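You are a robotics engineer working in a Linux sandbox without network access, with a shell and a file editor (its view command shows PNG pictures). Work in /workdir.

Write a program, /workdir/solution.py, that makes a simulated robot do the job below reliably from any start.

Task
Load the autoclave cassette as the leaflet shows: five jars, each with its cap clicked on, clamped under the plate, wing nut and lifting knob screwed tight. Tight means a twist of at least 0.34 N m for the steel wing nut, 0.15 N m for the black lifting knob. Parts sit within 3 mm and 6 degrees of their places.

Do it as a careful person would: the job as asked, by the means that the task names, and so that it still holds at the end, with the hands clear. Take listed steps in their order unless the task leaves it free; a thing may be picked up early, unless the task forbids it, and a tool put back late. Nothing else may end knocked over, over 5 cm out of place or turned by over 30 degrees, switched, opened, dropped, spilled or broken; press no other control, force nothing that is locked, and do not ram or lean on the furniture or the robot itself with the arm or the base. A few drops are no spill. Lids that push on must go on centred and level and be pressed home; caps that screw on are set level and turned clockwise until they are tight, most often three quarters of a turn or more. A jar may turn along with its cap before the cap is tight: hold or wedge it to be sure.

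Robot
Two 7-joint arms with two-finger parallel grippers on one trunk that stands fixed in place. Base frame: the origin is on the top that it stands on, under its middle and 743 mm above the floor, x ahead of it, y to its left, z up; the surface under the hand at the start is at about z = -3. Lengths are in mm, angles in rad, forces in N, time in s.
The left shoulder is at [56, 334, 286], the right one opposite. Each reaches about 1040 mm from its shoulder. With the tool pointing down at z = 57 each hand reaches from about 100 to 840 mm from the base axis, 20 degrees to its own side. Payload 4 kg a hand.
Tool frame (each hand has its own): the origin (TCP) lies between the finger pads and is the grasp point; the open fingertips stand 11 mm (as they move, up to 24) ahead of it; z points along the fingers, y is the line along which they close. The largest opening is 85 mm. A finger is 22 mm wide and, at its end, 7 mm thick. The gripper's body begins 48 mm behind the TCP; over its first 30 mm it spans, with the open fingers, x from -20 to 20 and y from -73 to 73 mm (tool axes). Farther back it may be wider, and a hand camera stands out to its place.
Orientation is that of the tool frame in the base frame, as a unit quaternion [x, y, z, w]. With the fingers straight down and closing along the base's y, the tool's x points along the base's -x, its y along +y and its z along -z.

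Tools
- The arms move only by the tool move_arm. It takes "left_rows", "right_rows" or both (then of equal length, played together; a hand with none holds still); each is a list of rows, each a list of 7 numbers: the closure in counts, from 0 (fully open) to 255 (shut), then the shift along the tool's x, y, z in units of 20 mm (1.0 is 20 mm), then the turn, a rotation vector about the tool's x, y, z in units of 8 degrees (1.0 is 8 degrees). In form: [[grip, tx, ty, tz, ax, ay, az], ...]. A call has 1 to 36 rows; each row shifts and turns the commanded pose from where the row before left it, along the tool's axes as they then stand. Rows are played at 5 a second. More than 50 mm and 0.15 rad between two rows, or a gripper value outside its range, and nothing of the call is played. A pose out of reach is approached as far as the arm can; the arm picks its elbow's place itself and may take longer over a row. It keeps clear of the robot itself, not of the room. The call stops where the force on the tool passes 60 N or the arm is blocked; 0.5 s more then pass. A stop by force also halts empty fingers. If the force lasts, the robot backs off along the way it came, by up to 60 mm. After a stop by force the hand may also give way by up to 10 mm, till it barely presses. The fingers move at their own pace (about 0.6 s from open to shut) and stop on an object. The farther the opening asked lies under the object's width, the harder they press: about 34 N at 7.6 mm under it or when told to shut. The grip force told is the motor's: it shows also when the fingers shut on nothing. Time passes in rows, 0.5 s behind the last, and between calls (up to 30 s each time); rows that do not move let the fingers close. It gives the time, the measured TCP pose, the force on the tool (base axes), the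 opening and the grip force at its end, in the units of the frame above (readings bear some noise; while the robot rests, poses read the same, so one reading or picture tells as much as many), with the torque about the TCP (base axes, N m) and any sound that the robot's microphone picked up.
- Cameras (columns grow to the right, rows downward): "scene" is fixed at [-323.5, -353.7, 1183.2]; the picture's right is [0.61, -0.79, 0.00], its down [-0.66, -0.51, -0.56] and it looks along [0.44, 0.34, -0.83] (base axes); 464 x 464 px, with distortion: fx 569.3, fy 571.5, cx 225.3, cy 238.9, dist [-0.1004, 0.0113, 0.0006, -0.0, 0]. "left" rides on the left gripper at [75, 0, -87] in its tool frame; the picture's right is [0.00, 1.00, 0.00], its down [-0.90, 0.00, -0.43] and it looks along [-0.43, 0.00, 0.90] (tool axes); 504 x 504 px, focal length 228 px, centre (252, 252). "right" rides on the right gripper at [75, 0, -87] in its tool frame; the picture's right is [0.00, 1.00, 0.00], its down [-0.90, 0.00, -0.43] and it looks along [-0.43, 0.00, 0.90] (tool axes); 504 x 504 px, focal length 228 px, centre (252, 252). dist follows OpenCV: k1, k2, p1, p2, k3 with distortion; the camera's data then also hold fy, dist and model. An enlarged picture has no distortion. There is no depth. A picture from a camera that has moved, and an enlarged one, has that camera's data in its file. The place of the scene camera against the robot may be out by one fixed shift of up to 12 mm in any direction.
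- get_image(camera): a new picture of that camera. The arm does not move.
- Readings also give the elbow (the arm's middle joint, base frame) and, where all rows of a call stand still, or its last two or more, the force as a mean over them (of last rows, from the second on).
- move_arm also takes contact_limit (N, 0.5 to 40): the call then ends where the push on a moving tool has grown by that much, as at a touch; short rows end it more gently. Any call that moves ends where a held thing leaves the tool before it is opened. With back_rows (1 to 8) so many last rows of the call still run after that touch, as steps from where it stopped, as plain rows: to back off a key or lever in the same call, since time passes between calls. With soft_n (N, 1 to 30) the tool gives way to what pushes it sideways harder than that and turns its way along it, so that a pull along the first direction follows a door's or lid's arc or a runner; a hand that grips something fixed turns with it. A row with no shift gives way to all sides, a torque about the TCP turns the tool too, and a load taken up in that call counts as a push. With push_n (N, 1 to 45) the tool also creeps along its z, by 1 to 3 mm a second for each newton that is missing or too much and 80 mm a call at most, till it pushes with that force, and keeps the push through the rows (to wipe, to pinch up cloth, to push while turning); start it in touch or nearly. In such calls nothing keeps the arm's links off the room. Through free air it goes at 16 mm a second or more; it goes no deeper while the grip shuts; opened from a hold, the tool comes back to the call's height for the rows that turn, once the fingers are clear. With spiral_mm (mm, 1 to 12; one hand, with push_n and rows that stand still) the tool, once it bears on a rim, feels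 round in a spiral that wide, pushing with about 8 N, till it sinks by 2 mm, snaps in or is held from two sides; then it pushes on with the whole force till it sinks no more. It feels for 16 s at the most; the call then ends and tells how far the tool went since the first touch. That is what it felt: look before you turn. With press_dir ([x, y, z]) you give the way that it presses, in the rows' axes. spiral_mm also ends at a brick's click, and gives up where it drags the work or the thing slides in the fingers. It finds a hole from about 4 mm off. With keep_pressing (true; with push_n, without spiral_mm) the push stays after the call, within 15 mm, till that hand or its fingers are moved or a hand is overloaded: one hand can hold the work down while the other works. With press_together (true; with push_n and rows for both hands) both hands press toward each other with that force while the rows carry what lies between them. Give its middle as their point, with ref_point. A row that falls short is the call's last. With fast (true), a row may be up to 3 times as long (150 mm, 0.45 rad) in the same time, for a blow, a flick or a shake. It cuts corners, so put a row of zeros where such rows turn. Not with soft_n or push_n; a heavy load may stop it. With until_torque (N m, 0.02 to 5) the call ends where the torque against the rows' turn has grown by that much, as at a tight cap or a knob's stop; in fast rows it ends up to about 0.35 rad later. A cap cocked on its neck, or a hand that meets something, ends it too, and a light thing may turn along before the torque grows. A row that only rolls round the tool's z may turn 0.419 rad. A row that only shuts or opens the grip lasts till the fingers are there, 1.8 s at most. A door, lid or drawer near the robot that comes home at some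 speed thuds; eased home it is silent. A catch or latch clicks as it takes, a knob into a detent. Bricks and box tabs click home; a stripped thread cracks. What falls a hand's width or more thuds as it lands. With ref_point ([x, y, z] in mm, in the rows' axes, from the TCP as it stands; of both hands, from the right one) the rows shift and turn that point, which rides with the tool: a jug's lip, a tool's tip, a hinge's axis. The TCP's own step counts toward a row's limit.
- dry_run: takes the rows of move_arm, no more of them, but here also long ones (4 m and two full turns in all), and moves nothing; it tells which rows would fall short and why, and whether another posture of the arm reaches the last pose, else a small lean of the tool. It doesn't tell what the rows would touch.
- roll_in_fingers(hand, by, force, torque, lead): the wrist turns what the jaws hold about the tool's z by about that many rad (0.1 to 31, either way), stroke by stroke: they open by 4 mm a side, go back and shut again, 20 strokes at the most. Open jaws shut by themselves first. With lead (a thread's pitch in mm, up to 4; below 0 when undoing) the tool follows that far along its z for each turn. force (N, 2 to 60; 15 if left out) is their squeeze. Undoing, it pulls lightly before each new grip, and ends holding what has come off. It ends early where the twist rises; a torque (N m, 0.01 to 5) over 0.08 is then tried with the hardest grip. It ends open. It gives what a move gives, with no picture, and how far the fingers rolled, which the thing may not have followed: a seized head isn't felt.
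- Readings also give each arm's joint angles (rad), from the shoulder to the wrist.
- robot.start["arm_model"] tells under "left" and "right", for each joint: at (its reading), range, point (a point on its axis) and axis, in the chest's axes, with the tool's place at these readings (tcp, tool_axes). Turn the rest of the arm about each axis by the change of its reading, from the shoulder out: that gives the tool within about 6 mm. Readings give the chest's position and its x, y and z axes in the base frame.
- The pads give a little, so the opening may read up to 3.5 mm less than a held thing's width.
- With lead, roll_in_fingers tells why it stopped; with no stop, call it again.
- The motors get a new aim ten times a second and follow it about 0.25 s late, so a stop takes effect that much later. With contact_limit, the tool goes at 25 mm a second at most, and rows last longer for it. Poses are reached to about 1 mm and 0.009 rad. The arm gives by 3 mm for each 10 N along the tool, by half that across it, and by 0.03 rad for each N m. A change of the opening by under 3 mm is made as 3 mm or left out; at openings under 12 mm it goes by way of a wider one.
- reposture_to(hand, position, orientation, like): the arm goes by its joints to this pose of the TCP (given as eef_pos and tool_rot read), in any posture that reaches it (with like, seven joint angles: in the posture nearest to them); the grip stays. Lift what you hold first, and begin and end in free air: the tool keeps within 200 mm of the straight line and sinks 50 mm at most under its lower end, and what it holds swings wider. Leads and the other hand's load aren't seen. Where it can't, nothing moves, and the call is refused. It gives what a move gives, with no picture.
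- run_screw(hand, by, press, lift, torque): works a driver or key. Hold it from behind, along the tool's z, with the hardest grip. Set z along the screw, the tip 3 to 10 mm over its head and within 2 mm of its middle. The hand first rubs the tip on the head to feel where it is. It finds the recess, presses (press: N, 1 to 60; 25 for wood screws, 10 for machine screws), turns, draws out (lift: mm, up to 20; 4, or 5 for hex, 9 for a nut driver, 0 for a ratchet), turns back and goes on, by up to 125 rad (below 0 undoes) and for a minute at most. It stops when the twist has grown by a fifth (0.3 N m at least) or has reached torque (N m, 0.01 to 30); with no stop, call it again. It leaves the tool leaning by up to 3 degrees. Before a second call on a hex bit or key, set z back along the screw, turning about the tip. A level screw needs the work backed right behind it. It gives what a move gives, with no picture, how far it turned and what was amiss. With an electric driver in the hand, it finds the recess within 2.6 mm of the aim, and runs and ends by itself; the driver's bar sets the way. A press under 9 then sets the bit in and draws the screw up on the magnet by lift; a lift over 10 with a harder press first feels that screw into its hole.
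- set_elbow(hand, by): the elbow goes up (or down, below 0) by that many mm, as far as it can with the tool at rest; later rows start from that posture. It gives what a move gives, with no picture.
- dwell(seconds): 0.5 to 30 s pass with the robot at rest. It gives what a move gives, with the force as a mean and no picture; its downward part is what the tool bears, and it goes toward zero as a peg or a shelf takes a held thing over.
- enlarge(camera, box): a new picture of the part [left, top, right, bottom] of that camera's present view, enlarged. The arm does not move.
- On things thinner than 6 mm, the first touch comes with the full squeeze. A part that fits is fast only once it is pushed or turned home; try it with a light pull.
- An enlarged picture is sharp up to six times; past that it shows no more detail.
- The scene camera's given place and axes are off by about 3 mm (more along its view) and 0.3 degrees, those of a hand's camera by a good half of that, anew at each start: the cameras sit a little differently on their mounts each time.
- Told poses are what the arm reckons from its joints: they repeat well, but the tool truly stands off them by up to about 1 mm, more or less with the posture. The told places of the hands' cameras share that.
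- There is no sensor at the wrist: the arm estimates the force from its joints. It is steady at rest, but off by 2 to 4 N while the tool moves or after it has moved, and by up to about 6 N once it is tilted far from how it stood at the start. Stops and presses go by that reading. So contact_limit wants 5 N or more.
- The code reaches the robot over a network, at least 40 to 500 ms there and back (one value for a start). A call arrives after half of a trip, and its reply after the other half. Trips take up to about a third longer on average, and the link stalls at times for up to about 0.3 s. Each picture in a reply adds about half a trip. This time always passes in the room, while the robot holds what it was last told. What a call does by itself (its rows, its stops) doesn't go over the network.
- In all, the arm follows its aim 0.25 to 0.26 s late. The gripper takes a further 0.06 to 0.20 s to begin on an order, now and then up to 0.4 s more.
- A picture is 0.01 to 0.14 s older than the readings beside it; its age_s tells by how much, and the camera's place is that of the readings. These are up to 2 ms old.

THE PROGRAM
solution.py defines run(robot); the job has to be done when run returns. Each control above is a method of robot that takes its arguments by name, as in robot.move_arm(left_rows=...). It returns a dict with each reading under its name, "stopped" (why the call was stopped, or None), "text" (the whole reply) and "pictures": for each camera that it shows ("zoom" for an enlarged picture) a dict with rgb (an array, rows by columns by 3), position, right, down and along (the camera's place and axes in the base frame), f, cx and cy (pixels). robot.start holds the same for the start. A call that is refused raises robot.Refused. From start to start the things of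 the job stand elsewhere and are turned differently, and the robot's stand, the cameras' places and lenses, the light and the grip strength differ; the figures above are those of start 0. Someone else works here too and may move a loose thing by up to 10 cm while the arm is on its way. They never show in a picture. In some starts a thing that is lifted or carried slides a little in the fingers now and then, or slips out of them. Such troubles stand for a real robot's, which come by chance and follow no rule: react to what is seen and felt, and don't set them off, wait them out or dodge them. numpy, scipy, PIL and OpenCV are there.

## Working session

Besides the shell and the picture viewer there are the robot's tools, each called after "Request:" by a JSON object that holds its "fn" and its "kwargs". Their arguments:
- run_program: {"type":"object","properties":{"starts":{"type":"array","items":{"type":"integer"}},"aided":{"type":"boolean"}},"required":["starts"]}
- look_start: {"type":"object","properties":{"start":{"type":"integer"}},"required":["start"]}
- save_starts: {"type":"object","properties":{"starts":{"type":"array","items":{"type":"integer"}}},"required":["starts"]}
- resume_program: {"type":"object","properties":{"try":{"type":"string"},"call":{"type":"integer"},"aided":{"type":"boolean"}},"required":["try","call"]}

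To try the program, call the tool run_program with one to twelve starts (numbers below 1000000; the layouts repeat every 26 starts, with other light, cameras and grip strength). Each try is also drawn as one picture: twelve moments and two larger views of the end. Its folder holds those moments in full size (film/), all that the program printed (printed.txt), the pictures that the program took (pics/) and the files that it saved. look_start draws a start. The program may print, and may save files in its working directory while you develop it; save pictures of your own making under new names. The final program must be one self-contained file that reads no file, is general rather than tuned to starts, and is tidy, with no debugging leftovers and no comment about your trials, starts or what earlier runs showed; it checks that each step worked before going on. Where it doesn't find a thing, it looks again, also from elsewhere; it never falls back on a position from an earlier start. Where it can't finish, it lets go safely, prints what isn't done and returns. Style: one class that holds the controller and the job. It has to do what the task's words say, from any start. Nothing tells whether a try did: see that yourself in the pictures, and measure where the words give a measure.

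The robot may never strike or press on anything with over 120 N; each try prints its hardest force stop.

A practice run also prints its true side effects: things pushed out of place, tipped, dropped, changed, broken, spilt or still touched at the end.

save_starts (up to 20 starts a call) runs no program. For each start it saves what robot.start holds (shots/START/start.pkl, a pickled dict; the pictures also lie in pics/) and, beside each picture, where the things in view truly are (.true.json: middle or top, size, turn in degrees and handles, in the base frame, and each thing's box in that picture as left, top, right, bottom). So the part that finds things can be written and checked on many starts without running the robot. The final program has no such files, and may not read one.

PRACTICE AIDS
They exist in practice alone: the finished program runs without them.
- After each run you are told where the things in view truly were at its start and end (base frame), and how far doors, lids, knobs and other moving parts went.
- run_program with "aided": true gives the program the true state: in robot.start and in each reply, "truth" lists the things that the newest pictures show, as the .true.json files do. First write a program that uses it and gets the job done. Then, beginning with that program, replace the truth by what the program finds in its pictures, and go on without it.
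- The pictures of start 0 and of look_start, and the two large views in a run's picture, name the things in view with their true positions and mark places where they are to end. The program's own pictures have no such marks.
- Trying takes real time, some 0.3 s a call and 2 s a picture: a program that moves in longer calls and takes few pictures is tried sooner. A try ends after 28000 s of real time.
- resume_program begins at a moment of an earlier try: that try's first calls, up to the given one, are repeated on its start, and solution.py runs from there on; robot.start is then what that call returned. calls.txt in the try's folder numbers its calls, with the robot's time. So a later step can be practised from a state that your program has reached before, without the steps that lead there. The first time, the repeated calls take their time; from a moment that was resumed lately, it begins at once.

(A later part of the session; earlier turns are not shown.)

```bash
cd /workdir && ls && wc -l loader.py && sed -n 1,420p loader.py
```

```text
__pycache__
loader.py
out
pics
runs
shots
solution.py
start0
tools
1592 loader.py
"""Loads the autoclave cassette: jars, caps, plate, buffer ring, wing nut, lifting knob.

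Lengths are in mm, angles in rad.  A pose is a pair (position, 3x3 axes).  A thing
is a namespace with its kind and the pose (p, R) of the middle of its foot.
"""
from contextlib import suppress
from itertools import islice
from types import SimpleNamespace as Record

import cv2
import numpy as np
from scipy.ndimage import median_filter
from scipy.spatial.transform import Rotation

HANDS = ("left", "right")
UP = np.array([0.0, 0.0, 1.0])
AHEAD = np.array([1.0, 0.0, 0.0])
SIDEWAYS = np.array([0.0, 1.0, 0.0])
DOWNWARD = np.diag([-1.0, 1.0, -1.0])
DEG = np.pi / 180
UPPER_ARM, FOREARM = 421.0, 314.0
WRIST = 310.0                 # from the wrist's centre to the TCP
WRIST_REACH = (252.0, 712.0)  # from the shoulder to the wrist's centre
PARKING = {"left": (320.0, 320.0, 150.0), "right": (430.0, 20.0, 210.0)}  # from the shoulder
POSTURE = {"left": [-0.8, 0.35, 0, 1.1, 0, 1.7, 0], "right": [0.05, 0.35, 0, 0.85, 0, 1.95, 0]}  # the joints there
MEETING, FACING = (400, 70, 350), (0.2, 0.6, 0, 2, -1.6, 1.5)  # the place and the joints for a handover
SWIVEL = {"left": 28, "right": 17}  # degrees that an elbow may swing aside; the right one is near the window

# The table is surveyed from this height, over these places, in whole pictures and enlarged parts.
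SURVEY_HEIGHT = 335.0
SURVEY = {"right": [(450, -60), (250, -110), (370, -290), (260, -375)], "left": [(290, 130), (460, 330), (270, 540)]}
QUARTERS = [[20, 20, 280, 280], [224, 20, 484, 280], [122, 124, 382, 384]]

# The cassette, with heights counted from the table.
POCKET_CIRCLE = 60.0
FLOOR, ROD_TOP = 12.0, 142.0
SEAT = {"jar": 12.0, "cap": 74.0, "plate": 85.0, "ring": 105.0, "nut": 125.0, "knob": 142.0}
TOP = {"jar": 82.0, "cap": 85.0, "plate": 105.0, "ring": 117.0, "nut": 146.0, "knob": 176.0}
BOARD = np.array([290.0, 245.0, 8.0])
PITCH = 1.25
FAINT = 3.0                   # the gradient, in levels a pixel, at which an edge counts half
SURE = 0.15                   # by how much a score must pass a part's least one to end the search for it
GIVE = 0.3                    # of the arm along the tool, in mm for each N
TOPPLE = 32.0                 # the tilt, in degrees, from which the nut falls onto its foot
RELEASE = 11.0                # how much wider than a thing the jaws open to let it go

# Each part's size, the circles (radius, height) that it can rest on, and the least score at which
# a picture shows it.  Then how it is taken: the width and the height of the band that the pads
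# hold, how far the fingertips should and must pass its middle, the jaws' opening before and during
# the hold, and how far the hand may lean against the part's axis while fitting it.
PARTS = {
    "jar": Record(radius=25.5, height=70, hull=[(22, 0), (25, 4), (25, 54), (22, 70)], match=0.65,
                  width=50.6, band=52, depth=(7, 3), ajar=68, shut=0, lean=21),
    "cap": Record(radius=26, height=11.5, hull=[(26, 0), (25, 11.5)], match=0.62,
                  width=52, band=5.5, depth=(3.5, -1), ajar=66, shut=44, lean=21),
    "plate": Record(radius=86, height=20, hull=[(86, 0), (17, 0)], match=0.24,
                    width=33.6, band=13, depth=(6.5, 3), ajar=50, shut=0, lean=11),
    "ring": Record(radius=14, height=12, hull=[(14, 0), (14, 12)], match=0.6,
                   width=28, band=6, depth=(4, -2.5), ajar=42, shut=19, lean=11),
    "nut": Record(radius=26, height=21, hull=[(9, 0), (9, 12), (2, 21)], match=0.33,
                  width=18, band=7, depth=(5, -2.5), ajar=34, shut=0, lean=1),
    "knob": Record(radius=14, height=34, hull=[(7, 0), (14, 18), (14, 30), (10, 34)], match=0.45,
                   width=27.5, band=24, depth=(8, 2), ajar=44, shut=0, lean=1),
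}

# How parts lie or lean: the tilt and the roll in degrees, and the height of the middle.
LYING = {"jar": [(90, 0, 25), (45, 0, 41)], "ring": [(90, 0, 14)], "knob": [(90, 0, 14)],
         "nut": [(90, 15, 9), (90, -15, 9), (128, 0, 9)]}

# How the nut and the knob are screwed down: the twist in N m (with a margin over what counts as
# tight) and over how many readings it may be averaged, the turns that they run freely, the largest
# step after those in degrees, the height of the fingertips, the opening between strokes, and the
# push in N that keeps the cassette from turning along, where the other hand does not hold it.
SCREWS = {"nut": Record(twist=0.46, counts=(2, 3), turns=5.8, step=25, tips=121.5, ajar=62, push=0),
          "knob": Record(twist=0.26, counts=(1, 2, 5), turns=4.75, step=3, tips=154, ajar=42, push=15)}

# What the cameras see of each thing: a profile of (radius, height) turned round its axis, sharp
# circles (radius, height, and x, y if off the axis), polylines, and the height up to which it is
# of a strong, warm colour.  Of a jar they see the paste.
POCKETS = [(POCKET_CIRCLE * np.cos(a), POCKET_CIRCLE * np.sin(a)) for a in np.arange(5) * 72 * DEG]
WING_TIP = 14.5
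WING = [(9, 13), (16, 21), (24, 20.5), (25.7, WING_TIP), (20.5, 5.5), (9, 2.5)]
SHAPES = {
    "jar": Record(profile=[(23.2, 5), (23.2, 53), (19.75, 59.5), (19.75, 62.8)], lines=[], warm=65,
                  circles=[(19.75, 62.8), (19.8, 70)]),
    "cap": Record(profile=[(26, 0), (26, 1.3), (25.3, 2), (25.3, 10.3), (24.3, 11.5)], lines=[], warm=12,
                  circles=[(24.3, 11.5), (25.3, 10.3), (22.7, 0), (26, 0)]),
    "ring": Record(profile=[(14, 0), (14, 11.8)], circles=[(r, h) for r in (4.7, 14) for h in (0, 11.8)],
                   lines=[], warm=13),
    "knob": Record(profile=[(7, 0), (7, 12), (14, 18), (14, 30), (10, 34)], lines=[], warm=11.5,
                   circles=[(10, 34), (7, 12), (7, 0), (4, 0)]),
    "nut": Record(profile=[(9, 0), (9, 12)], circles=[(r, h) for r in (4, 9) for h in (0, 12)], warm=-1,
                  lines=[[(x * end, y, z) for x, z in WING] for end in (-1, 1) for y in (-1.9, 1.9)]),
    "plate": Record(profile=[], circles=[(86.2, 3.3), (16.4, 19.5), (4.45, 19.7)], lines=[], warm=-1),
    "rod": Record(profile=[(4, 120), (4, 141), (3, 142)], circles=[(3, 142)], lines=[], warm=-1),
    "dots": Record(profile=[], circles=[(10.85, 12, *xy) for xy in POCKETS], lines=[], warm=-1),
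    "board": Record(profile=[], circles=[], warm=-1,
                    lines=[[BOARD * (x / 2, y / 2, 1) for x, y in ((1, 1), (-1, 1), (-1, -1), (1, -1), (1, 1))]]),
    "sill": Record(profile=[], circles=[], warm=-1, lines=[[(x, 0, 123) for x in (-120, 80, 280)]]),
    "leaflet": Record(profile=[], circles=[], warm=-1,
                      lines=[[(60, -210, 119), (0, -210, 0), (0, 210, 0), (60, 210, 119)]]),
}


def changed(record, **fields):
    return Record(**{**vars(record), **fields})


def turn(axis, angle):
    """Rotation matrices about an axis, for one angle or many."""
    return Rotation.from_rotvec(np.multiply.outer(angle, axis)).as_matrix()


def swing(a, b):
    """The least rotation that takes unit vector a to unit vector b."""
    axis = np.cross(a, b)
    size = np.linalg.norm(axis)
    return turn(axis / size if size > 1e-9 else AHEAD, np.arctan2(size, np.dot(a, b)))


def rotvec(R):
    return Rotation.from_matrix(R).as_rotvec()


def wrap(angle):
    return (angle + np.pi) % (2 * np.pi) - np.pi


def ring_of(radius, height, n):
    """n points round the z axis."""
    a = np.arange(n) * 2 * np.pi / n
    return np.stack([radius * np.cos(a), radius * np.sin(a), np.full(n, float(height))], -1)


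def tool_axes(heading, pitch=0.0):
    """Fingers down with the camera behind the heading, then pitched toward the camera."""
    return turn(UP, heading) @ turn(SIDEWAYS, pitch) @ DOWNWARD


def heading_of(R):
    """The heading that the tool would have if it were swung upright."""
    x, z = R[..., 0], R[..., 2]
    flat = x[..., :2] + (x[..., 2] / (1 - z[..., 2]))[..., None] * z[..., :2]
    return np.arctan2(-flat[..., 1], -flat[..., 0])


def fingertip(width):
    """How far the fingertips stand ahead of the TCP at an opening."""
    return 0.94 * np.sqrt(57.15 ** 2 - (width / 2 - 5) ** 2) - 29.5


def hand_spheres(width):
    """Spheres (x, y, z, radius) that cover the hand and wrist; the first twelve are fingertip corners."""
    tip, half = fingertip(width), width / 2
    both = (-1, 1)
    spheres = [(x, s * (half + y), tip, 0) for s in both for x in (-11, 0, 11) for y in (0, 7)]
    spheres += [(x, s * (half + 6.5), tip - z, 6.5) for s in both for x in (-5, 5) for z in (11, 23, 35)]
    for s in both:
        spheres += [(0, s * (half + 19), tip - 51, 14), (0, s * (half * 0.7 + 31), -56, 14),
                    (0, s * (half * 0.35 + 45), -78, 14), (0, s * (half / 2 + 12), -48, 20), (0, s * 22, -75, 22)]
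    spheres += [(0, 0, -z, 40) for z in (120, 150, 180, 210, 240)] + [(0, 0, -275, 50), (0, 0, -WRIST, 55)]
    spheres += [(-44, 0, -92, 17), (-44, 0, -112, 17), (83, 0, -97, 21), (55, 0, -113, 12)]
    spheres += [(62, y, -148, 22) for y in (-30, 0, 30)]
    return np.array(spheres, float)


def camera_of(picture):
    return Record(rgb=np.asarray(picture["rgb"], np.uint8), p=np.array(picture["position"], float),
                  R=np.array([picture[axis] for axis in ("right", "down", "along")], float).T,
                  f=picture["f"], c=np.array([picture["cx"], picture["cy"]]) - 0.5)


def corrected(camera, correction):
    """The camera shifted and turned in its own axes."""
    return changed(camera, p=camera.p + camera.R @ correction[:3], R=camera.R @ turn(correction[3:], 1.0))


def project(camera, points):
    local = (points - camera.p) @ camera.R
    return camera.c + camera.f * local[..., :2] / np.maximum(local[..., 2:], 1.0)


def cast(camera, pixels, height):
    """Where the rays through pixels meet a level plane."""
    flat = (np.asarray(pixels, float) - camera.c) / camera.f
    rays = flat @ camera.R[:, :2].T + camera.R[:, 2]
    return camera.p + rays * ((height - camera.p[2]) / np.minimum(rays[..., 2:], -1e-3))


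def hand_mask(camera):
    """One where the picture is not hidden by the hand's own fingers."""
    tip, half, (p, R) = fingertip(camera.width), camera.width / 2, camera.tool
    blocks = [[(12.5, half - 1, half + 9, tip + 1), (12.5, half - 1, half + 9, tip - 42)],
              [(14, half, half + 16, tip - 9), (15, half, half + 22, tip - 50)],
              [(21, half - 2, half + 34, tip - 36), (21, 0, 75, -72)], [(32, 0, 30, -58), (38, 0, 45, -90)]]
    mask = np.ones(camera.rgb.shape[:2], np.uint8)
    for block in blocks:
        for side in (-1, 1):
            corners = [(s * x, side * y, z) for x, *ys, z in block for y in ys for s in (-1, 1)]
            cv2.fillConvexPoly(mask, cv2.convexHull(project(camera, p + corners @ R.T).astype(np.int32)), 0)
    return mask


def analyse(picture):
    """The picture with its colour gradients, its thin edges, and where it is strongly and warmly coloured."""
    camera = changed(picture, blurred={})
    smooth = cv2.GaussianBlur(camera.rgb.astype(np.float32) / 255, (0, 0), 0.9)
    lab = cv2.cvtColor(smooth, cv2.COLOR_RGB2Lab) * np.float32([2.55, 2, 2])
    gx, gy = (cv2.Sobel(lab, cv2.CV_32F, *order, scale=1 / 8) for order in ((1, 0), (0, 1)))
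    camera.tensor = np.dstack([(gx * gx).sum(-1), (gx * gy).sum(-1), (gy * gy).sum(-1)]) * camera.free[..., None]
    xx, xy, yy = np.moveaxis(camera.tensor, -1, 0)
    size = np.sqrt(xx + yy) + 1e-6
    thin = cv2.Canny((gx * 16).astype(np.int16), (gy * 16).astype(np.int16), 20, 40, L2gradient=True) > 0
    # An edge is a vector at twice its angle, so that its two senses add up and clutter cancels.
    camera.edges = np.dstack([xx - yy, 2 * xy]) * (thin / size / (size + FAINT))[..., None]
    hue, saturation, value = np.moveaxis(cv2.cvtColor(smooth, cv2.COLOR_RGB2HSV), -1, 0)
    camera.warm = (np.clip((saturation - 0.36) / 0.14, 0, 1) * ((hue < 68) | (hue > 335)) * (value > 0.13)
                   * camera.free).astype(np.float32)
    return camera


def details(pictures, point, radius, count=3):
    """The analysed surroundings of a point, in the sharpest picture from each of the nearest places."""
    chosen = {}
    for camera in sorted(pictures, key=lambda c: np.linalg.norm(c.p - point) ** 2 / c.f):
        pixel, size = project(camera, point), len(camera.rgb)
        half = 1.25 * radius * camera.f / max((point - camera.p) @ camera.R[:, 2], 1)
        inside = min(*pixel, *(size - pixel)) > min(0.4 * half, 30)
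        if inside and len(chosen) < count and not any(np.allclose(camera.p, place, atol=10) for place in chosen):
            (left, top), (right, bottom) = np.clip([pixel - half, pixel + half], 0, size).astype(int)
            crop = {name: getattr(camera, name)[top:bottom, left:right] for name in ("rgb", "free")}
            if camera.free[int(pixel[1]), int(pixel[0])]:
                chosen[tuple(camera.p)] = analyse(changed(camera, **crop, c=camera.c - (left, top)))
    return list(chosen.values())


def clutter(pictures, points):
    """How much the pictures show at level points that is warmly coloured or has edges in all directions."""
    total, weight = 0.0, 1e-3
    for picture in pictures:
        camera = analyse(picture)
        height = camera.p[2] - points[0, 0, 2]
        sigma = 8 * camera.f / height
        layers = cv2.GaussianBlur(np.dstack([camera.edges, np.linalg.norm(camera.edges, axis=-1), camera.warm]),
                                  (0, 0), sigma)
        busy = (layers[..., 2] - np.linalg.norm(layers[..., :2], axis=-1)) * sigma + 0.6 * layers[..., 3]
        seen = cv2.remap(np.dstack([busy, camera.free]).astype(np.float32), np.float32(project(camera, points)),
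                         None, cv2.INTER_LINEAR)
        trust = seen[..., 1] * (height / np.linalg.norm(points - camera.p, axis=-1)) ** 6
        total, weight = total + trust * np.sqrt(np.abs(seen[..., 0])), weight + trust
    return (total / (weight + 0.05)) ** 2


def edge_map(camera, sigma):
    """The edges, spread over about sigma pixels, with the warmth and the hand's mask."""
    sigma = 1.4 ** max(0, round(np.log(sigma) / np.log(1.4)))
    if sigma not in camera.blurred:
        spread = cv2.GaussianBlur(camera.edges, (0, 0), sigma) * (2.5 * sigma)
        stack = np.dstack([spread, cv2.GaussianBlur(camera.warm, (0, 0), sigma / 2), camera.free])
        stack[[0, -1]] = stack[:, [0, -1]] = 0
        camera.blurred[sigma] = stack
    return camera.blurred[sigma]


def blocked(profile, points, rays):
    """Whether rays from points pass through a turned body."""
    if not profile:
        return np.zeros(len(points), bool)
    radii, heights = np.transpose(profile)
    path = points[:, None] + rays[:, None] * np.geomspace(0.6, 2 * radii.max() + heights[-1], 22)[:, None]
    inside = np.hypot(path[..., 0], path[..., 1]) < np.interp(path[..., 2], heights, radii, 0, 0) - 0.15
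    return inside.any(-1)


def contour(thing, camera):
    """The edges of a thing that a camera sees: points, normals in the picture, and which have warmth inside."""
    shape, eye = SHAPES.get(thing.kind) or thing.shape, (camera.p - thing.p) @ thing.R
    points, tangents, sharp = [], [], []
    openness = min(1, 0.35 + abs(eye[2]) / np.linalg.norm(eye))
    for circle in dict.fromkeys(shape.circles + shape.profile):
        ring = ring_of(1, 0, int(np.clip(circle[0] * 2, 30, 44) * openness))
        points.append(ring * circle[0] + [*(circle[2:] or (0, 0)), circle[1]])
        tangents.append(np.cross(UP, ring))
        sharp += [circle in shape.circles] * len(ring)
    segments = [(a, b, True) for line in shape.lines for a, b in zip(line, line[1:])]
    if thing.kind == "nut":
        # A wing's edge shows if the face or the rim that meet in it is turned to the camera.
        segments = [(a, b, True) for a, b, _ in segments
                    if max(a[1] * (eye - a)[1], a[0] * np.cross(np.subtract(b, a), SIDEWAYS) @ (eye - a)) > 0]
    for (r0, h0), (r1, h1) in zip(shape.profile, shape.profile[1:]):
        cosine = (r0 + (r1 - r0) / (h1 - h0) * (eye[2] - h0)) / (np.hypot(*eye[:2]) + 1e-6)
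        for a in np.arctan2(eye[1], eye[0]) + np.arccos(np.clip(cosine, -1, 1)) * np.array([-1, 1]):
            if abs(cosine) < 0.95 and h1 - h0 > 3:
                segments.append((*((r * np.cos(a), r * np.sin(a), h) for r, h in ((r0, h0), (r1, h1))), False))
    for a, b, is_sharp in segments:
        along = np.subtract(b, a)
        n = int(np.clip(np.linalg.norm(np.cross(along, eye - a)) / np.linalg.norm(eye - a) / 2.5, 1, 40))
        points.append(a + along * (np.arange(n)[:, None] + 0.5) / n)
        tangents.append(np.tile(along / np.linalg.norm(along), (n, 1)))
        sharp += [is_sharp] * n
    points, tangents = np.vstack(points), np.vstack(tangents)
    rays = (eye - points) / np.linalg.norm(eye - points, axis=-1, keepdims=True)
    outline = ~blocked(shape.profile, points, -rays)
    keep = ~blocked(shape.profile, points, rays) & (outline | sharp)
    points, tangents, outline = points[keep], tangents[keep], outline[keep]
    world = thing.p + points @ thing.R.T
    pixels = project(camera, world)
    normals = (project(camera, world + 0.1 * tangents @ thing.R.T) - pixels)[:, ::-1] * [1, -1]
    outward = pixels - project(camera, thing.p + points[:, 2:] * thing.R[:, 2])
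    normals /= np.copysign(np.linalg.norm(normals, axis=-1) + 1e-9, (normals * outward).sum(-1))[:, None]
    return world, normals, outline & (points[:, 2] < shape.warm)


def agreement(thing, pictures, shifts, blur):
    """How well the pictures show a thing at each of several shifts: in its edges, and in its colour."""
    sums = np.zeros((4, len(shifts)))
    for camera in pictures:
        world, normals, warm = contour(thing, camera)
        local = ((world - camera.p) @ camera.R).astype(np.float32)
        scale = camera.f / max(np.median(local[:, 2]), 50)
        local = local + (shifts @ camera.R).astype(np.float32)[:, None]
        pixels = np.float32(camera.c) + np.float32(camera.f) * local[..., :2] / np.maximum(local[..., 2:], 1)
        stack = edge_map(camera, blur * scale)
        seen = cv2.remap(stack, pixels, None, cv2.INTER_LINEAR)
        nx, ny = np.float32(normals).T
        sums[0] += np.minimum(seen[..., 0] * (nx * nx - ny * ny) + seen[..., 1] * 2 * nx * ny, 0.8).sum(-1) / 0.8
        sums[1] += seen[..., 3].sum(-1) + 0.1 * len(world) / len(pictures)
        if warm.any():
            step = np.float32(normals[warm] * max(1.5, max(blur, 2.5) * scale))
            inner, outer = (cv2.remap(stack, pixels[:, warm] + s * step, None, cv2.INTER_LINEAR) for s in (-1, 1))
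            sums[2] += (inner - outer)[..., 2].sum(-1)
            sums[3] += inner[..., 3].sum(-1) + 0.1 * warm.sum() / len(pictures)
    return sums[0] / (sums[1] + 1e-6), sums[2] / (sums[3] + 3)


def refine(thing, pictures, spread, reach=3.0, axes=np.eye(3), camera_spread=np.full(6, 1e-6)):
    """Fits a thing's pose to the nearest edges in the pictures.

    The spread says how far it may shift and turn along the axes; camera_spread does the same for
    a correction that all the cameras share.  Returns the fitted thing and that correction.
    """
    spread, change = np.r_[spread, camera_spread], np.zeros(12)
    pivot = thing.p + thing.R[:, 2] * (PARTS[thing.kind].band if thing.kind in PARTS else 0)

    def moved():
        spin = turn(axes @ change[3:6], 1.0)
        return changed(thing, p=pivot + axes @ change[:3] + spin @ (thing.p - pivot), R=spin @ thing.R)

    for window in (reach, reach / 2.5, min(0.6, reach / 4)):
        slopes, offsets, weights, grain = [], [], [], []
        for camera in (corrected(picture, change[6:]) for picture in pictures):
            world, normals, _ = contour(moved(), camera)
            local = (world - camera.p) @ camera.R
            depth = np.maximum(local[:, 2:], 1)
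            pull = np.c_[normals, -(normals * local[:, :2] / depth).sum(-1)] @ camera.R.T * camera.f / depth
            scale = np.linalg.norm(pull, axis=-1, keepdims=True)
            pull /= scale
            along = np.linspace(-1, 1, 61) * np.maximum(2.5 * window * scale, 3)
            pixels = project(camera, world)[:, None] + along[..., None] * normals[:, None]
            xx, xy, yy = np.moveaxis(cv2.remap(camera.tensor, np.float32(pixels), None, cv2.INTER_CUBIC), -1, 0)
            nx, ny = normals.T[..., None]
            size = np.sqrt(np.maximum(0, (xx - yy) * (nx * nx - ny * ny) + 4 * xy * nx * ny - 0.5 * (xx + yy)))
            peak = (size[:, 1:-1] > size[:, :-2]) & (size[:, 1:-1] >= size[:, 2:])
            weights.append(peak * (size / (size + FAINT))[:, 1:-1] ** 2)
            offsets.append((along / scale)[:, 1:-1])
            grain.append(np.maximum(0.3, 0.7 / scale))
            slopes.append(np.c_[pull @ axes, np.cross(world - pivot - axes @ change[:3], pull) @ axes,
                                -pull @ camera.R, -np.cross(world - camera.p, pull) @ camera.R])
        slopes, offsets, weights, grain = map(np.vstack, (slopes, offsets, weights, grain))
        offsets = offsets + (slopes @ change)[:, None]
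        for sigma in np.geomspace(window, window / 2.5, 6):
            sigma = np.maximum(sigma, grain)
            belief = weights * np.exp(-0.5 * ((offsets - (slopes @ change)[:, None]) / sigma) ** 2)
            belief /= (belief.sum(-1, keepdims=True) + 0.1) * sigma ** 2 * 6
            change = np.linalg.solve(slopes.T * belief.sum(-1) @ slopes + np.diag(spread ** -2.0),
                                     slopes.T @ (belief * offsets).sum(-1))
    fitted = moved()
    cameras = [corrected(picture, change[6:]) for picture in pictures]
    scores = [agreement(fitted, cameras, np.zeros((1, 3)), blur) for blur in (0.2, 0.5)]
    fitted.edges, fitted.colour = np.mean(scores, (0, 2))
    return fitted, change[6:]


def middle_of(thing):
    return thing.p + thing.R[:, 2] * PARTS[thing.kind].height / 2


def posed(kind, middle, R):
    return Record(kind=kind, p=middle - R[:, 2] * PARTS[kind].height / 2, R=R)


def attitudes(kind, point):
    """The ways in which a part can rest over a point of the ground: upright, upside down, lying or leaning."""
    part = PARTS[kind]
    upright = turn(UP, np.arange(0, 180 if kind == "nut" else 1, 15) * DEG)
    ways = [(R, part.height / 2) for R in upright]
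    if kind in ("jar", "cap", "knob"):
        ways += [(R @ DOWNWARD, part.height / 2) for R in upright]
    for tilt, roll, height in LYING.get(kind, ()):
        lying = turn(AHEAD, tilt * DEG) @ turn(UP, roll * DEG)
        ways += [(R @ lying, height) for R in turn(UP, np.arange(0, 360, 22.5) * DEG)]
    return [posed(kind, point + height * UP, R) for R, height in ways]


def scan(guesses, pictures, reach, blur, axes=np.eye(3)):
    """Each guess moved to its best place on a grid along the first two axes, best first."""
    steps = np.linspace(-reach, reach, 2 * int(reach / (1.3 * blur) + 0.7) + 1)
    shifts = np.stack(np.meshgrid(steps, steps), -1).reshape(-1, 2) @ axes[:, :2].T
    found = []
    for guess in guesses:
        scores = np.hstack([np.dot((1, 0.5), agreement(guess, pictures, batch, blur))
                            for batch in np.array_split(shifts, len(shifts) // 2000 + 1)])
        found.append(changed(guess, p=guess.p + shifts[scores.argmax()], score=scores.max()))
    return sorted(found, key=lambda thing: -thing.score)


class CassetteLoader:
    """The arm controller, the vision and the job."""

    def __init__(self, robot):
```

```bash
cd /workdir && sed -n 420,800p loader.py
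```

```text
    def __init__(self, robot):
        self.robot = robot
        self.state = robot.start
        chest = np.array(robot.start["chest position"], float)
        self.shoulder = {}
        for hand in HANDS:
            points = np.array(robot.start["arm_model"][hand]["point"], float)
            self.shoulder[hand] = chest + [*points[0, :2], points[1, 2]]
        self.aim = {hand: self.pose(hand) for hand in HANDS}
        self.mount, self.correction = {}, {hand: np.zeros(6) for hand in HANDS}
        for hand, (p, R) in self.aim.items():
            camera = camera_of(robot.start["pictures"][hand])
            self.mount[hand] = Record(p=(camera.p - p) @ R, R=R.T @ camera.R, f=camera.f, c=camera.c,
                                      size=len(camera.rgb))
        self.opening = dict.fromkeys(HANDS, 85.0)
        self.held = dict.fromkeys(HANDS)
        self.parked = dict.fromkeys(HANDS, False)
        self.sounds = []
        self.knocks = 0
        self.table = 0.0
        self.things = []
        self.boards = []
        self.leaflet = self.sill = None
        self.cassette = Record(p=np.array([340.0, 0.0, self.table]), R=np.eye(3))  # where the search for it begins
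        self.filled = {kind: set() for kind in PARTS}
        self.lost_at = None
        self.misses = []
        self.failed_grasps = []
        self.searches = 0
        self.thread = Record(turns=0.0, readings=[])  # of the nut or knob that is being screwed down

    # ------------------------------------------------------------------ moving

    def call(self, control, **arguments):
        reply = getattr(self.robot, control)(**arguments)
        if "left_eef_pos" in reply:
            self.state = reply
        if reply.get("heard"):
            self.sounds += [sound.strip() for sound in str(reply["heard"]).split(",")]
        return reply

    def pose(self, hand):
        return (np.array(self.state[hand + "_eef_pos"], float),
                Rotation.from_quat(self.state[hand + "_tool_rot"]).as_matrix())

    def nearer_hand(self, point):
        return min(HANDS, key=lambda hand: np.linalg.norm(point - self.shoulder[hand]) + 200 * self.parked[hand])

    def rows(self, hand, poses, step, angle=0.145):
        """Rows of move_arm that lead from the commanded pose through the poses."""
        grip = float(np.clip(round((85.2 - self.opening[hand]) / 0.336), 0, 255)) if self.opening[hand] else 255.0
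        rows, (p0, R0) = [], self.aim[hand]
        for p, R in poses:
            spin = rotvec(R0.T @ R)
            n = int(max(1, np.ceil(np.linalg.norm(p - p0) / step), np.ceil(np.linalg.norm(spin) / angle)))
            for i in range(n):
                shift = (R0 @ turn(spin, i / n)).T @ (p - p0) / n
                rows.append([grip, *(shift / 20).tolist(), *(spin / n / (8 * DEG)).tolist()])
            p0, R0 = p, R
        return rows

    def play(self, hand, poses, step=49.0, rest=0, angle=0.145, **options):
        """Moves through the poses.  Returns why the move ended early, or None."""
        start, end = self.aim[hand][0], poses[-1]
        rows = self.rows(hand, list(poses) + [end] * rest, step, angle)
        self.parked[hand] = False
        for first in range(0, len(rows), 36):
            reply = self.call("move_arm", **{hand + "_rows": rows[first:first + 36]}, **options)
            trouble = reply["stopped"] or next((key for key in reply if "out of reach" in key), None)
            if trouble:
                break
        p, R = self.pose(hand)
        way = end[0] - start
        if trouble and "row's line" in trouble and len(poses) == 1 and way.any():
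            self.aim[hand] = (start + way * np.dot(p - start, way) / np.dot(way, way), end[1])
        elif trouble:
            self.aim[hand] = (p, R)
        elif rest and not options:
            # The commanded pose is never told, so it is re-estimated whenever the hand rests in free air.
            error, twist = p - end[0], rotvec(R @ end[1].T)
            gain = 1.0 if np.linalg.norm(error) > 2.5 or np.linalg.norm(twist) > 0.015 else 0.3
            self.aim[hand] = (end[0] + gain * error, turn(twist, gain) @ end[1])
        else:
            self.aim[hand] = end
        return trouble

    def shift(self, hand, by, **options):
        p, R = self.aim[hand]
        return self.play(hand, [(p + by, R)], **options)

    def rise(self, hand, height):
        """Lifts the hand straight up to a height over the table."""
        self.shift(hand, UP * max(1.0, self.table + height - self.aim[hand][0][2]), step=25, rest=2)

    def jaws(self, hand, width):
        """Sets the opening (0 shuts the jaws) and returns the opening reached."""
        self.opening[hand] = reached = width
        for _ in range(4):
            self.play(hand, [self.aim[hand]])
            before, reached = reached, self.state[hand + "_gripper_width"]
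            if min(abs(reached - before), abs(reached - width)) < 1.5:
                break
        return reached

    def feasible(self, hand, poses):
        """Asks the arm whether it can follow the poses from where it stands."""
        rows = self.rows(hand, poses, 400.0, 1.0)
        try:
            return "every row is in reach" in self.call("dry_run", **{hand + "_rows": rows})["text"]
        except self.robot.Refused:
            return False

    def arm_terms(self, hand, p, R):
        """The wrist's distance from the shoulder, its bearing, and the tool's roll from mid-range."""
        wrist = p - WRIST * R[..., 2] - self.shoulder[hand]
        bearing = np.arctan2(wrist[..., 1], wrist[..., 0])
        return np.linalg.norm(wrist, axis=-1), bearing, wrap(heading_of(R) - bearing - np.pi)

    def wrist_bend(self, hand, p, R):
        """How far the wrist is from straight, with the elbow up.  A sideways bend counts for less."""
        distance, bearing, _ = self.arm_terms(hand, p, R)
        dip = np.arccos(np.clip((FOREARM ** 2 + distance ** 2 - UPPER_ARM ** 2) / (2 * FOREARM * distance), -1, 1))
        dip = dip - np.arcsin(((p - WRIST * R[..., 2])[..., 2] - self.shoulder[hand][2]) / distance)
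        ahead, aside, up = np.moveaxis(np.einsum("...i,...ij->...j", R[..., 2], turn(UP, bearing)), -1, 0)
        return -ahead * np.sin(dip) - up * np.cos(dip) + 0.45 * np.abs(aside)

    def in_reach(self, hand, p, R, slack=0.0):
        """Whether poses lie in the arm's reach with the elbow up and the wrist well bent."""
        distance, bearing, roll = self.arm_terms(hand, p, R)
        return ((distance > WRIST_REACH[0] - 4 * slack) & (distance < WRIST_REACH[1] + 10 * slack)
                & (np.abs(roll) < (155 + 30 * slack) * DEG) & (np.abs(bearing) < 125 * DEG)
                & (self.wrist_bend(hand, p, R) > 0.22 - 0.08 * slack))

    def present_roll(self, hand):
        """The roll from mid-range, on the branch that the wrist's joints are on."""
        joints = self.state[hand + "_joint angles"]
        rough = (joints[6] + joints[4] * np.cos(joints[5])) * (-1 if hand == "left" else 1)
        return rough + wrap(self.arm_terms(hand, *self.aim[hand])[2] - rough)

    def sweep(self, hand, start, end, arc):
        """Poses from start to end, straight or round the shoulder, that never roll through the wrist's stop."""
        bearings = [self.arm_terms(hand, *pose)[1] for pose in (start, end)]
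        headings = [bearings[0] + self.present_roll(hand), bearings[1] + self.arm_terms(hand, *end)[2]]
        hub = self.shoulder[hand] * [1, 1, 0]
        frames = [turn(UP, -b * arc) for b in bearings]
        places = [F @ (pose[0] - hub) for F, pose in zip(frames, (start, end))]
        leans = [F @ pose[1][:, 2] for F, pose in zip(frames, (start, end))]

        def pose_at(t):
            F = turn(UP, arc * np.interp(t, (0, 1), bearings))
            lean = F @ (leans[0] + t * (leans[1] - leans[0]))
            R = swing(-UP, lean / np.linalg.norm(lean)) @ tool_axes(np.interp(t, (0, 1), headings) + np.pi)
            return hub + F @ (places[0] + t * (places[1] - places[0])), R

        fine = [pose_at(t) for t in np.linspace(0, 1, 13)]
        rows = max(max(np.linalg.norm(b[0] - a[0]) / 48, np.linalg.norm(rotvec(a[1].T @ b[1])) / 0.14)
                   for a, b in zip(fine, fine[1:])) * 12
        return [pose_at(t) for t in np.linspace(0, 1, int(rows) + 2)]

    def route(self, hand, goal, then=()):
        """The lowest clear way to the goal (up, across, down) that the arm can follow, or None."""
        start = self.aim[hand]
        if np.linalg.norm(goal[0] - start[0]) < 130 and np.linalg.norm(rotvec(start[1].T @ goal[1])) < 0.5:
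            ways = [(start[0][2], goal[0][2], 0)]
        else:
            ways = []
        floor = (min if self.leaflet else max)(start[0][2], goal[0][2])
        for level in np.arange(floor, max(self.table + 380, floor + 1), 20):
            ways += [(max(level, start[0][2]), max(level, goal[0][2]), arc) for arc in (0, 1)]
        asked = 0
        for z0, z1, arc in dict.fromkeys(ways):
            ends = [(np.r_[p[:2], z], R) for (p, R), z in ((start, z0), (goal, z1))]
            across = self.sweep(hand, *ends, arc)
            points = np.array([p for p, _ in across])
            axes = np.array([R for _, R in across])
            if not self.in_reach(hand, points[1:], axes[1:], slack=1.0).all():
                continue
            below = np.linspace(ends[1][0], goal[0], 8)
            points = np.vstack([points, (points[1:] + points[:-1]) / 2, below])
            axes = np.vstack([axes, axes[1:], [goal[1]] * len(below)])
            if self.clearance(points, axes, self.opening[hand], self.held[hand], ground=True).min() < 12:
                continue
            coarse = across[:-1:max(2, len(across) // 12)]
            if self.feasible(hand, coarse + [ends[1], goal] + list(then)):
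                rise = [ends[0]] * 2 if z0 > start[0][2] else []
                return rise + across[1:] + ([ends[1], goal] if z1 > goal[0][2] else [])
            asked += 1
            if asked == 3:
                break
        return None

    def travel(self, hand, goal, then=(), rest=2):
        """Goes to the goal if there is a way there, and on to the poses that are to follow."""
        self.park(HANDS[hand == "left"])
        if self.twisted(hand, 1.7):
            self.park(hand)
        return self.follow(hand, self.route(hand, goal, then), rest)

    def follow(self, hand, way, rest=0):
        """Plays a route in legs, between which the elbow is kept up."""
        if way is None:
            return False
        legs = np.array_split(np.arange(len(way)), len(way) // 11 + 1)
        for leg in legs:
            if self.play(hand, [way[i] for i in leg], rest=rest * (leg is legs[-1])):
                self.knocks += "left the tool" not in self.state["text"]
                if self.knocks > 2:
                    raise RuntimeError("the arm keeps meeting something on its way")
                return False
            self.raise_elbow(hand)
        return True

    def swivel(self, hand):
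        """How far the elbow has swung from its highest place round the line from shoulder to wrist."""
        p, R = self.pose(hand)
        line = p - WRIST * R[:, 2] - self.shoulder[hand]
        side = np.cross(UP, line)
        elbow = self.state[hand + "_elbow"] - self.shoulder[hand]
        return np.arctan2(elbow @ side * np.linalg.norm(line), elbow @ np.cross(line, side))

    def raise_elbow(self, hand):
        if abs(self.swivel(hand)) > SWIVEL[hand] * DEG:
            with suppress(self.robot.Refused):
                self.call("set_elbow", hand=hand, by=300)

    def twisted(self, hand, limit):
        """Whether the upper arm has rolled past a limit, or the wrist has folded over."""
        joints = self.state[hand + "_joint angles"]
        return abs(joints[2]) > limit or abs(joints[4]) > 2.3 or joints[5] < 0

    def park(self, hand):
        """Moves an arm up and out of the other's way, and back into its usual posture."""
        if self.parked[hand]:
            return
        pose = self.outward(hand, self.shoulder[hand] + PARKING[hand])
        if not self.follow(hand, self.route(hand, pose)) or self.twisted(hand, 0.8):
            self.rise(hand, 380)
            for _ in range(3):
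                if not self.reposture(hand, pose, POSTURE[hand]) or not self.twisted(hand, 0.8):
                    break
        self.parked[hand] = True

    def reposture(self, hand, pose, joints):
        """Goes by the joints, through free air, to a pose.  Tells whether it got there."""
        with suppress(self.robot.Refused):
            self.call("reposture_to", hand=hand, position=pose[0].tolist(), like=joints,
                      orientation=Rotation.from_matrix(pose[1]).as_quat().tolist())
            self.aim[hand] = self.pose(hand)
            self.play(hand, [self.aim[hand]], rest=2)
        return np.linalg.norm(self.aim[hand][0] - pose[0]) < 5

    def outward(self, hand, place, roll=0.0, pitch=0.0):
        """The pose at a place whose camera stands on the side away from the shoulder."""
        p = np.array(place, float)
        away = p - self.shoulder[hand]
        return p, tool_axes(np.arctan2(away[1], away[0]) + np.pi + roll, pitch)

    # --------------------------------------------------------------- obstacles

    def seat(self, kind, index):
        """Where a part's foot rests in the cassette; the nut's and the knob's before they are screwed down."""
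        aside = POCKETS[index] if kind in ("jar", "cap") else (0, 0)
        return self.cassette.p + self.cassette.R @ (*aside, SEAT[kind])

    def free_seats(self, kind):
        return [index for index in range(5 if kind in ("jar", "cap") else 1) if index not in self.filled[kind]]

    def due(self):
        """The kind of part that goes in next, or None."""
        return next((kind for kind in PARTS if self.free_seats(kind)), None)

    def seat_under(self, thing):
        """The free seat that a part sits on, or None."""
        play = (4.5, 4.5, 13 if thing.kind in SCREWS else 4.5)
        return next((index for index in self.free_seats(thing.kind) if thing.R[2, 2] > np.cos(7 * DEG)
                     and np.linalg.norm((thing.p - self.seat(thing.kind, index)) / play) < 1), None)

    def tiers(self):
        """The cassette and its load, as upright cylinders (x, y, radius, top)."""
        tiers = [(*self.cassette.p[:2], 92, self.table + 24)]
        tiers += [(*self.cassette.p[:2], 86, self.table + 88.5) for _ in self.filled["plate"]]
        for kind, part in PARTS.items():
            radius = part.width / 2 if kind == "plate" else part.radius
            tiers += [(*self.seat(kind, index)[:2], radius, self.table + TOP[kind]) for index in self.filled[kind]]
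        return tiers

    def posts(self, without):
        """What stands on the table, as upright cylinders (x, y, radius, top)."""
        posts = [(*s[:2], 46, s[2] + 50) for s in self.shoulder.values()] + [(0, 0, 60, self.table + 110)]
        for thing in self.things:
            if thing is without:
                continue
            part, axis = PARTS[thing.kind], thing.R[:, 2]
            rise = part.radius * np.hypot(*axis[:2])
            if thing.kind == "plate":
                posts += [(*thing.p[:2], 86, thing.p[2] + 5 + rise), (*thing.p[:2], 17, thing.p[2] + 21)]
            else:
                ends = [thing.p + axis * h for h in (0, part.height)]
                top = max(end[2] for end in ends) + rise
                posts += [(*end[:2], part.radius, top) for end in ends[:1 + (rise > 1)]]
        return np.array(posts + self.tiers() + [(*self.cassette.p[:2], 7, self.table + ROD_TOP)], float)

    def ground(self, points, margin=1.5):
        """The height of the table, a board or the cassette under points."""
        height = np.full(points.shape[:-1], self.table)
        for board in self.boards:
            local = np.abs((points - board.p) @ board.R)[..., :2]
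            height[(local < BOARD[:2] / 2 + margin).all(-1)] = self.table + BOARD[2]
        for x, y, radius, top in self.tiers():
            height[(np.hypot(points[..., 0] - x, points[..., 1] - y) < radius + margin) & (height < top)] = top
        return height

    def grounded(self, point):
        return np.r_[point[:2], self.ground(point[None], 0)]

    def room_distance(self, points):
        """Distance from the leaflet, the basket, the window, and its sill with the plants."""
        if self.leaflet is None:
            return np.full(points.shape[:-1], np.inf)
        x, y, z = np.moveaxis((points - self.leaflet.p) @ self.leaflet.R, -1, 0)
        leaflet = np.maximum.reduce([0.45 * z - 0.893 * x, z - 270, np.abs(y) - 225])
        x, y, z = np.moveaxis((points - self.sill.p) @ self.sill.R, -1, 0)
        basket = np.maximum.reduce([(self.leaflet.p - self.sill.p) @ self.sill.R[:, 0] - 45 - x, y - 350, z - 128])
        return np.minimum.reduce([leaflet, basket, y + 45, np.maximum(y - 12, np.abs(z - 240) - 125)])

    def clearance(self, points, axes, width, held=None, without=None, ground=False):
        """The least distance of the hand, and of what it holds, from all obstacles, for each pose."""
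        spheres = hand_spheres(held.width if held else width)
        if held:
            part = PARTS[held.kind]
            levels = (0, 4 if held.kind == "plate" else part.height)
            hull = np.vstack([ring_of(r, h, int(r / 3.5) + 1) for h in levels for r in np.arange(part.radius, -1, -21)])
            spheres = np.vstack([spheres, np.c_[held.p + hull @ held.R.T, np.zeros(len(hull))]])
        world = points[:, None] + np.einsum("nij,sj->nsi", axes, spheres[:, :3])
        posts = self.posts(without)
        side = np.linalg.norm(world[:, :, None, :2] - posts[:, :2], axis=-1) - posts[:, 2]
        above = world[:, :, None, 2] - posts[:, 3]
        distance = np.where((side > 0) & (above > 0), np.hypot(side, above), np.maximum(side, above)).min(-1)
        distance = np.minimum(distance, self.room_distance(world)) - spheres[:, 3]
        height = world[..., 2] - spheres[:, 3] - self.ground(world, 10)
        if not ground:
            height[:, :24] = np.inf
        return np.minimum(distance, height).min(-1)

    # ------------------------------------------------------------ grasp planning

    def grips(self, thing):
        """All ways to put the pads on a thing: (tool axes, point between the pads, width, opening, penalty)."""
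        part, axis = PARTS[thing.kind], thing.R[:, 2]

        def fan(frame, spins, leans=(0, 10, 20, 30, 38, 46)):
            leans = turn(SIDEWAYS, np.unique([*leans, *np.negative(leans)]) * DEG)
            spins = turn(UP, np.add.outer((0, 180), spins).ravel() * DEG)
            return (frame @ spins[:, None] @ leans @ DOWNWARD).reshape(-1, 3, 3)

        if abs(axis[2]) < 0.75:
            level, leans = turn(UP, np.arctan2(axis[1], axis[0])), (0, 15, 30, 38, 46, 54)
            if thing.kind == "nut":
                # The pads take it by its wing tips, one of which lies on the ground.
                point = thing.p + WING_TIP * axis - 0.6 * part.radius * abs(thing.R[2, 0]) * UP
                return [(fan(level, [0], some), point, 2 * part.radius, 64, penalty)
                        for some, penalty in ((leans[:1], 0), (leans[1:], 20))]
            point = thing.p + (part.band if thing.kind == "knob" else part.height / 2) * axis
            grips = [(fan(turn(axis, roll * DEG) @ level, [0], leans), point, part.width, part.ajar, abs(roll) / 2)
                     for roll in (0, 14, -14)]
            # Where there is no room beside it, it is taken by its ends and moved to a better place.
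            grips += [(fan(swing(level[:, 0], axis) @ level, [90], leans), middle_of(thing), part.height,
                       part.height + 14, 70)]
            if thing.kind == "knob":
                grips += [(fan(level, [18, -18, 32, -32, 72, -72], leans), point, part.width, 54, 45)]
            return grips
        own = thing.R if axis[2] > 0 else thing.R @ DOWNWARD
        point = middle_of(thing) + (part.band - part.height / 2) * (own[:, 2] if thing.kind == "jar" else axis)
        if thing.kind == "nut":
            return [(fan(own, [0]), point, part.width, part.ajar, 0),
                    (fan(own, [20, -20, 35, -35]), point, part.width, part.ajar, 4),
                    (fan(own, [90]), thing.p + WING_TIP * axis, 2 * part.radius, 64, 15)]
        # One of the spins runs along the nearest board's edge.
        board = min(self.boards, key=lambda board: np.linalg.norm(board.p - thing.p), default=self.cassette)
        return [(fan(swing(UP, own[:, 2]) @ board.R, np.arange(0, 180, 15)), point, part.width, part.ajar, 0)]
```

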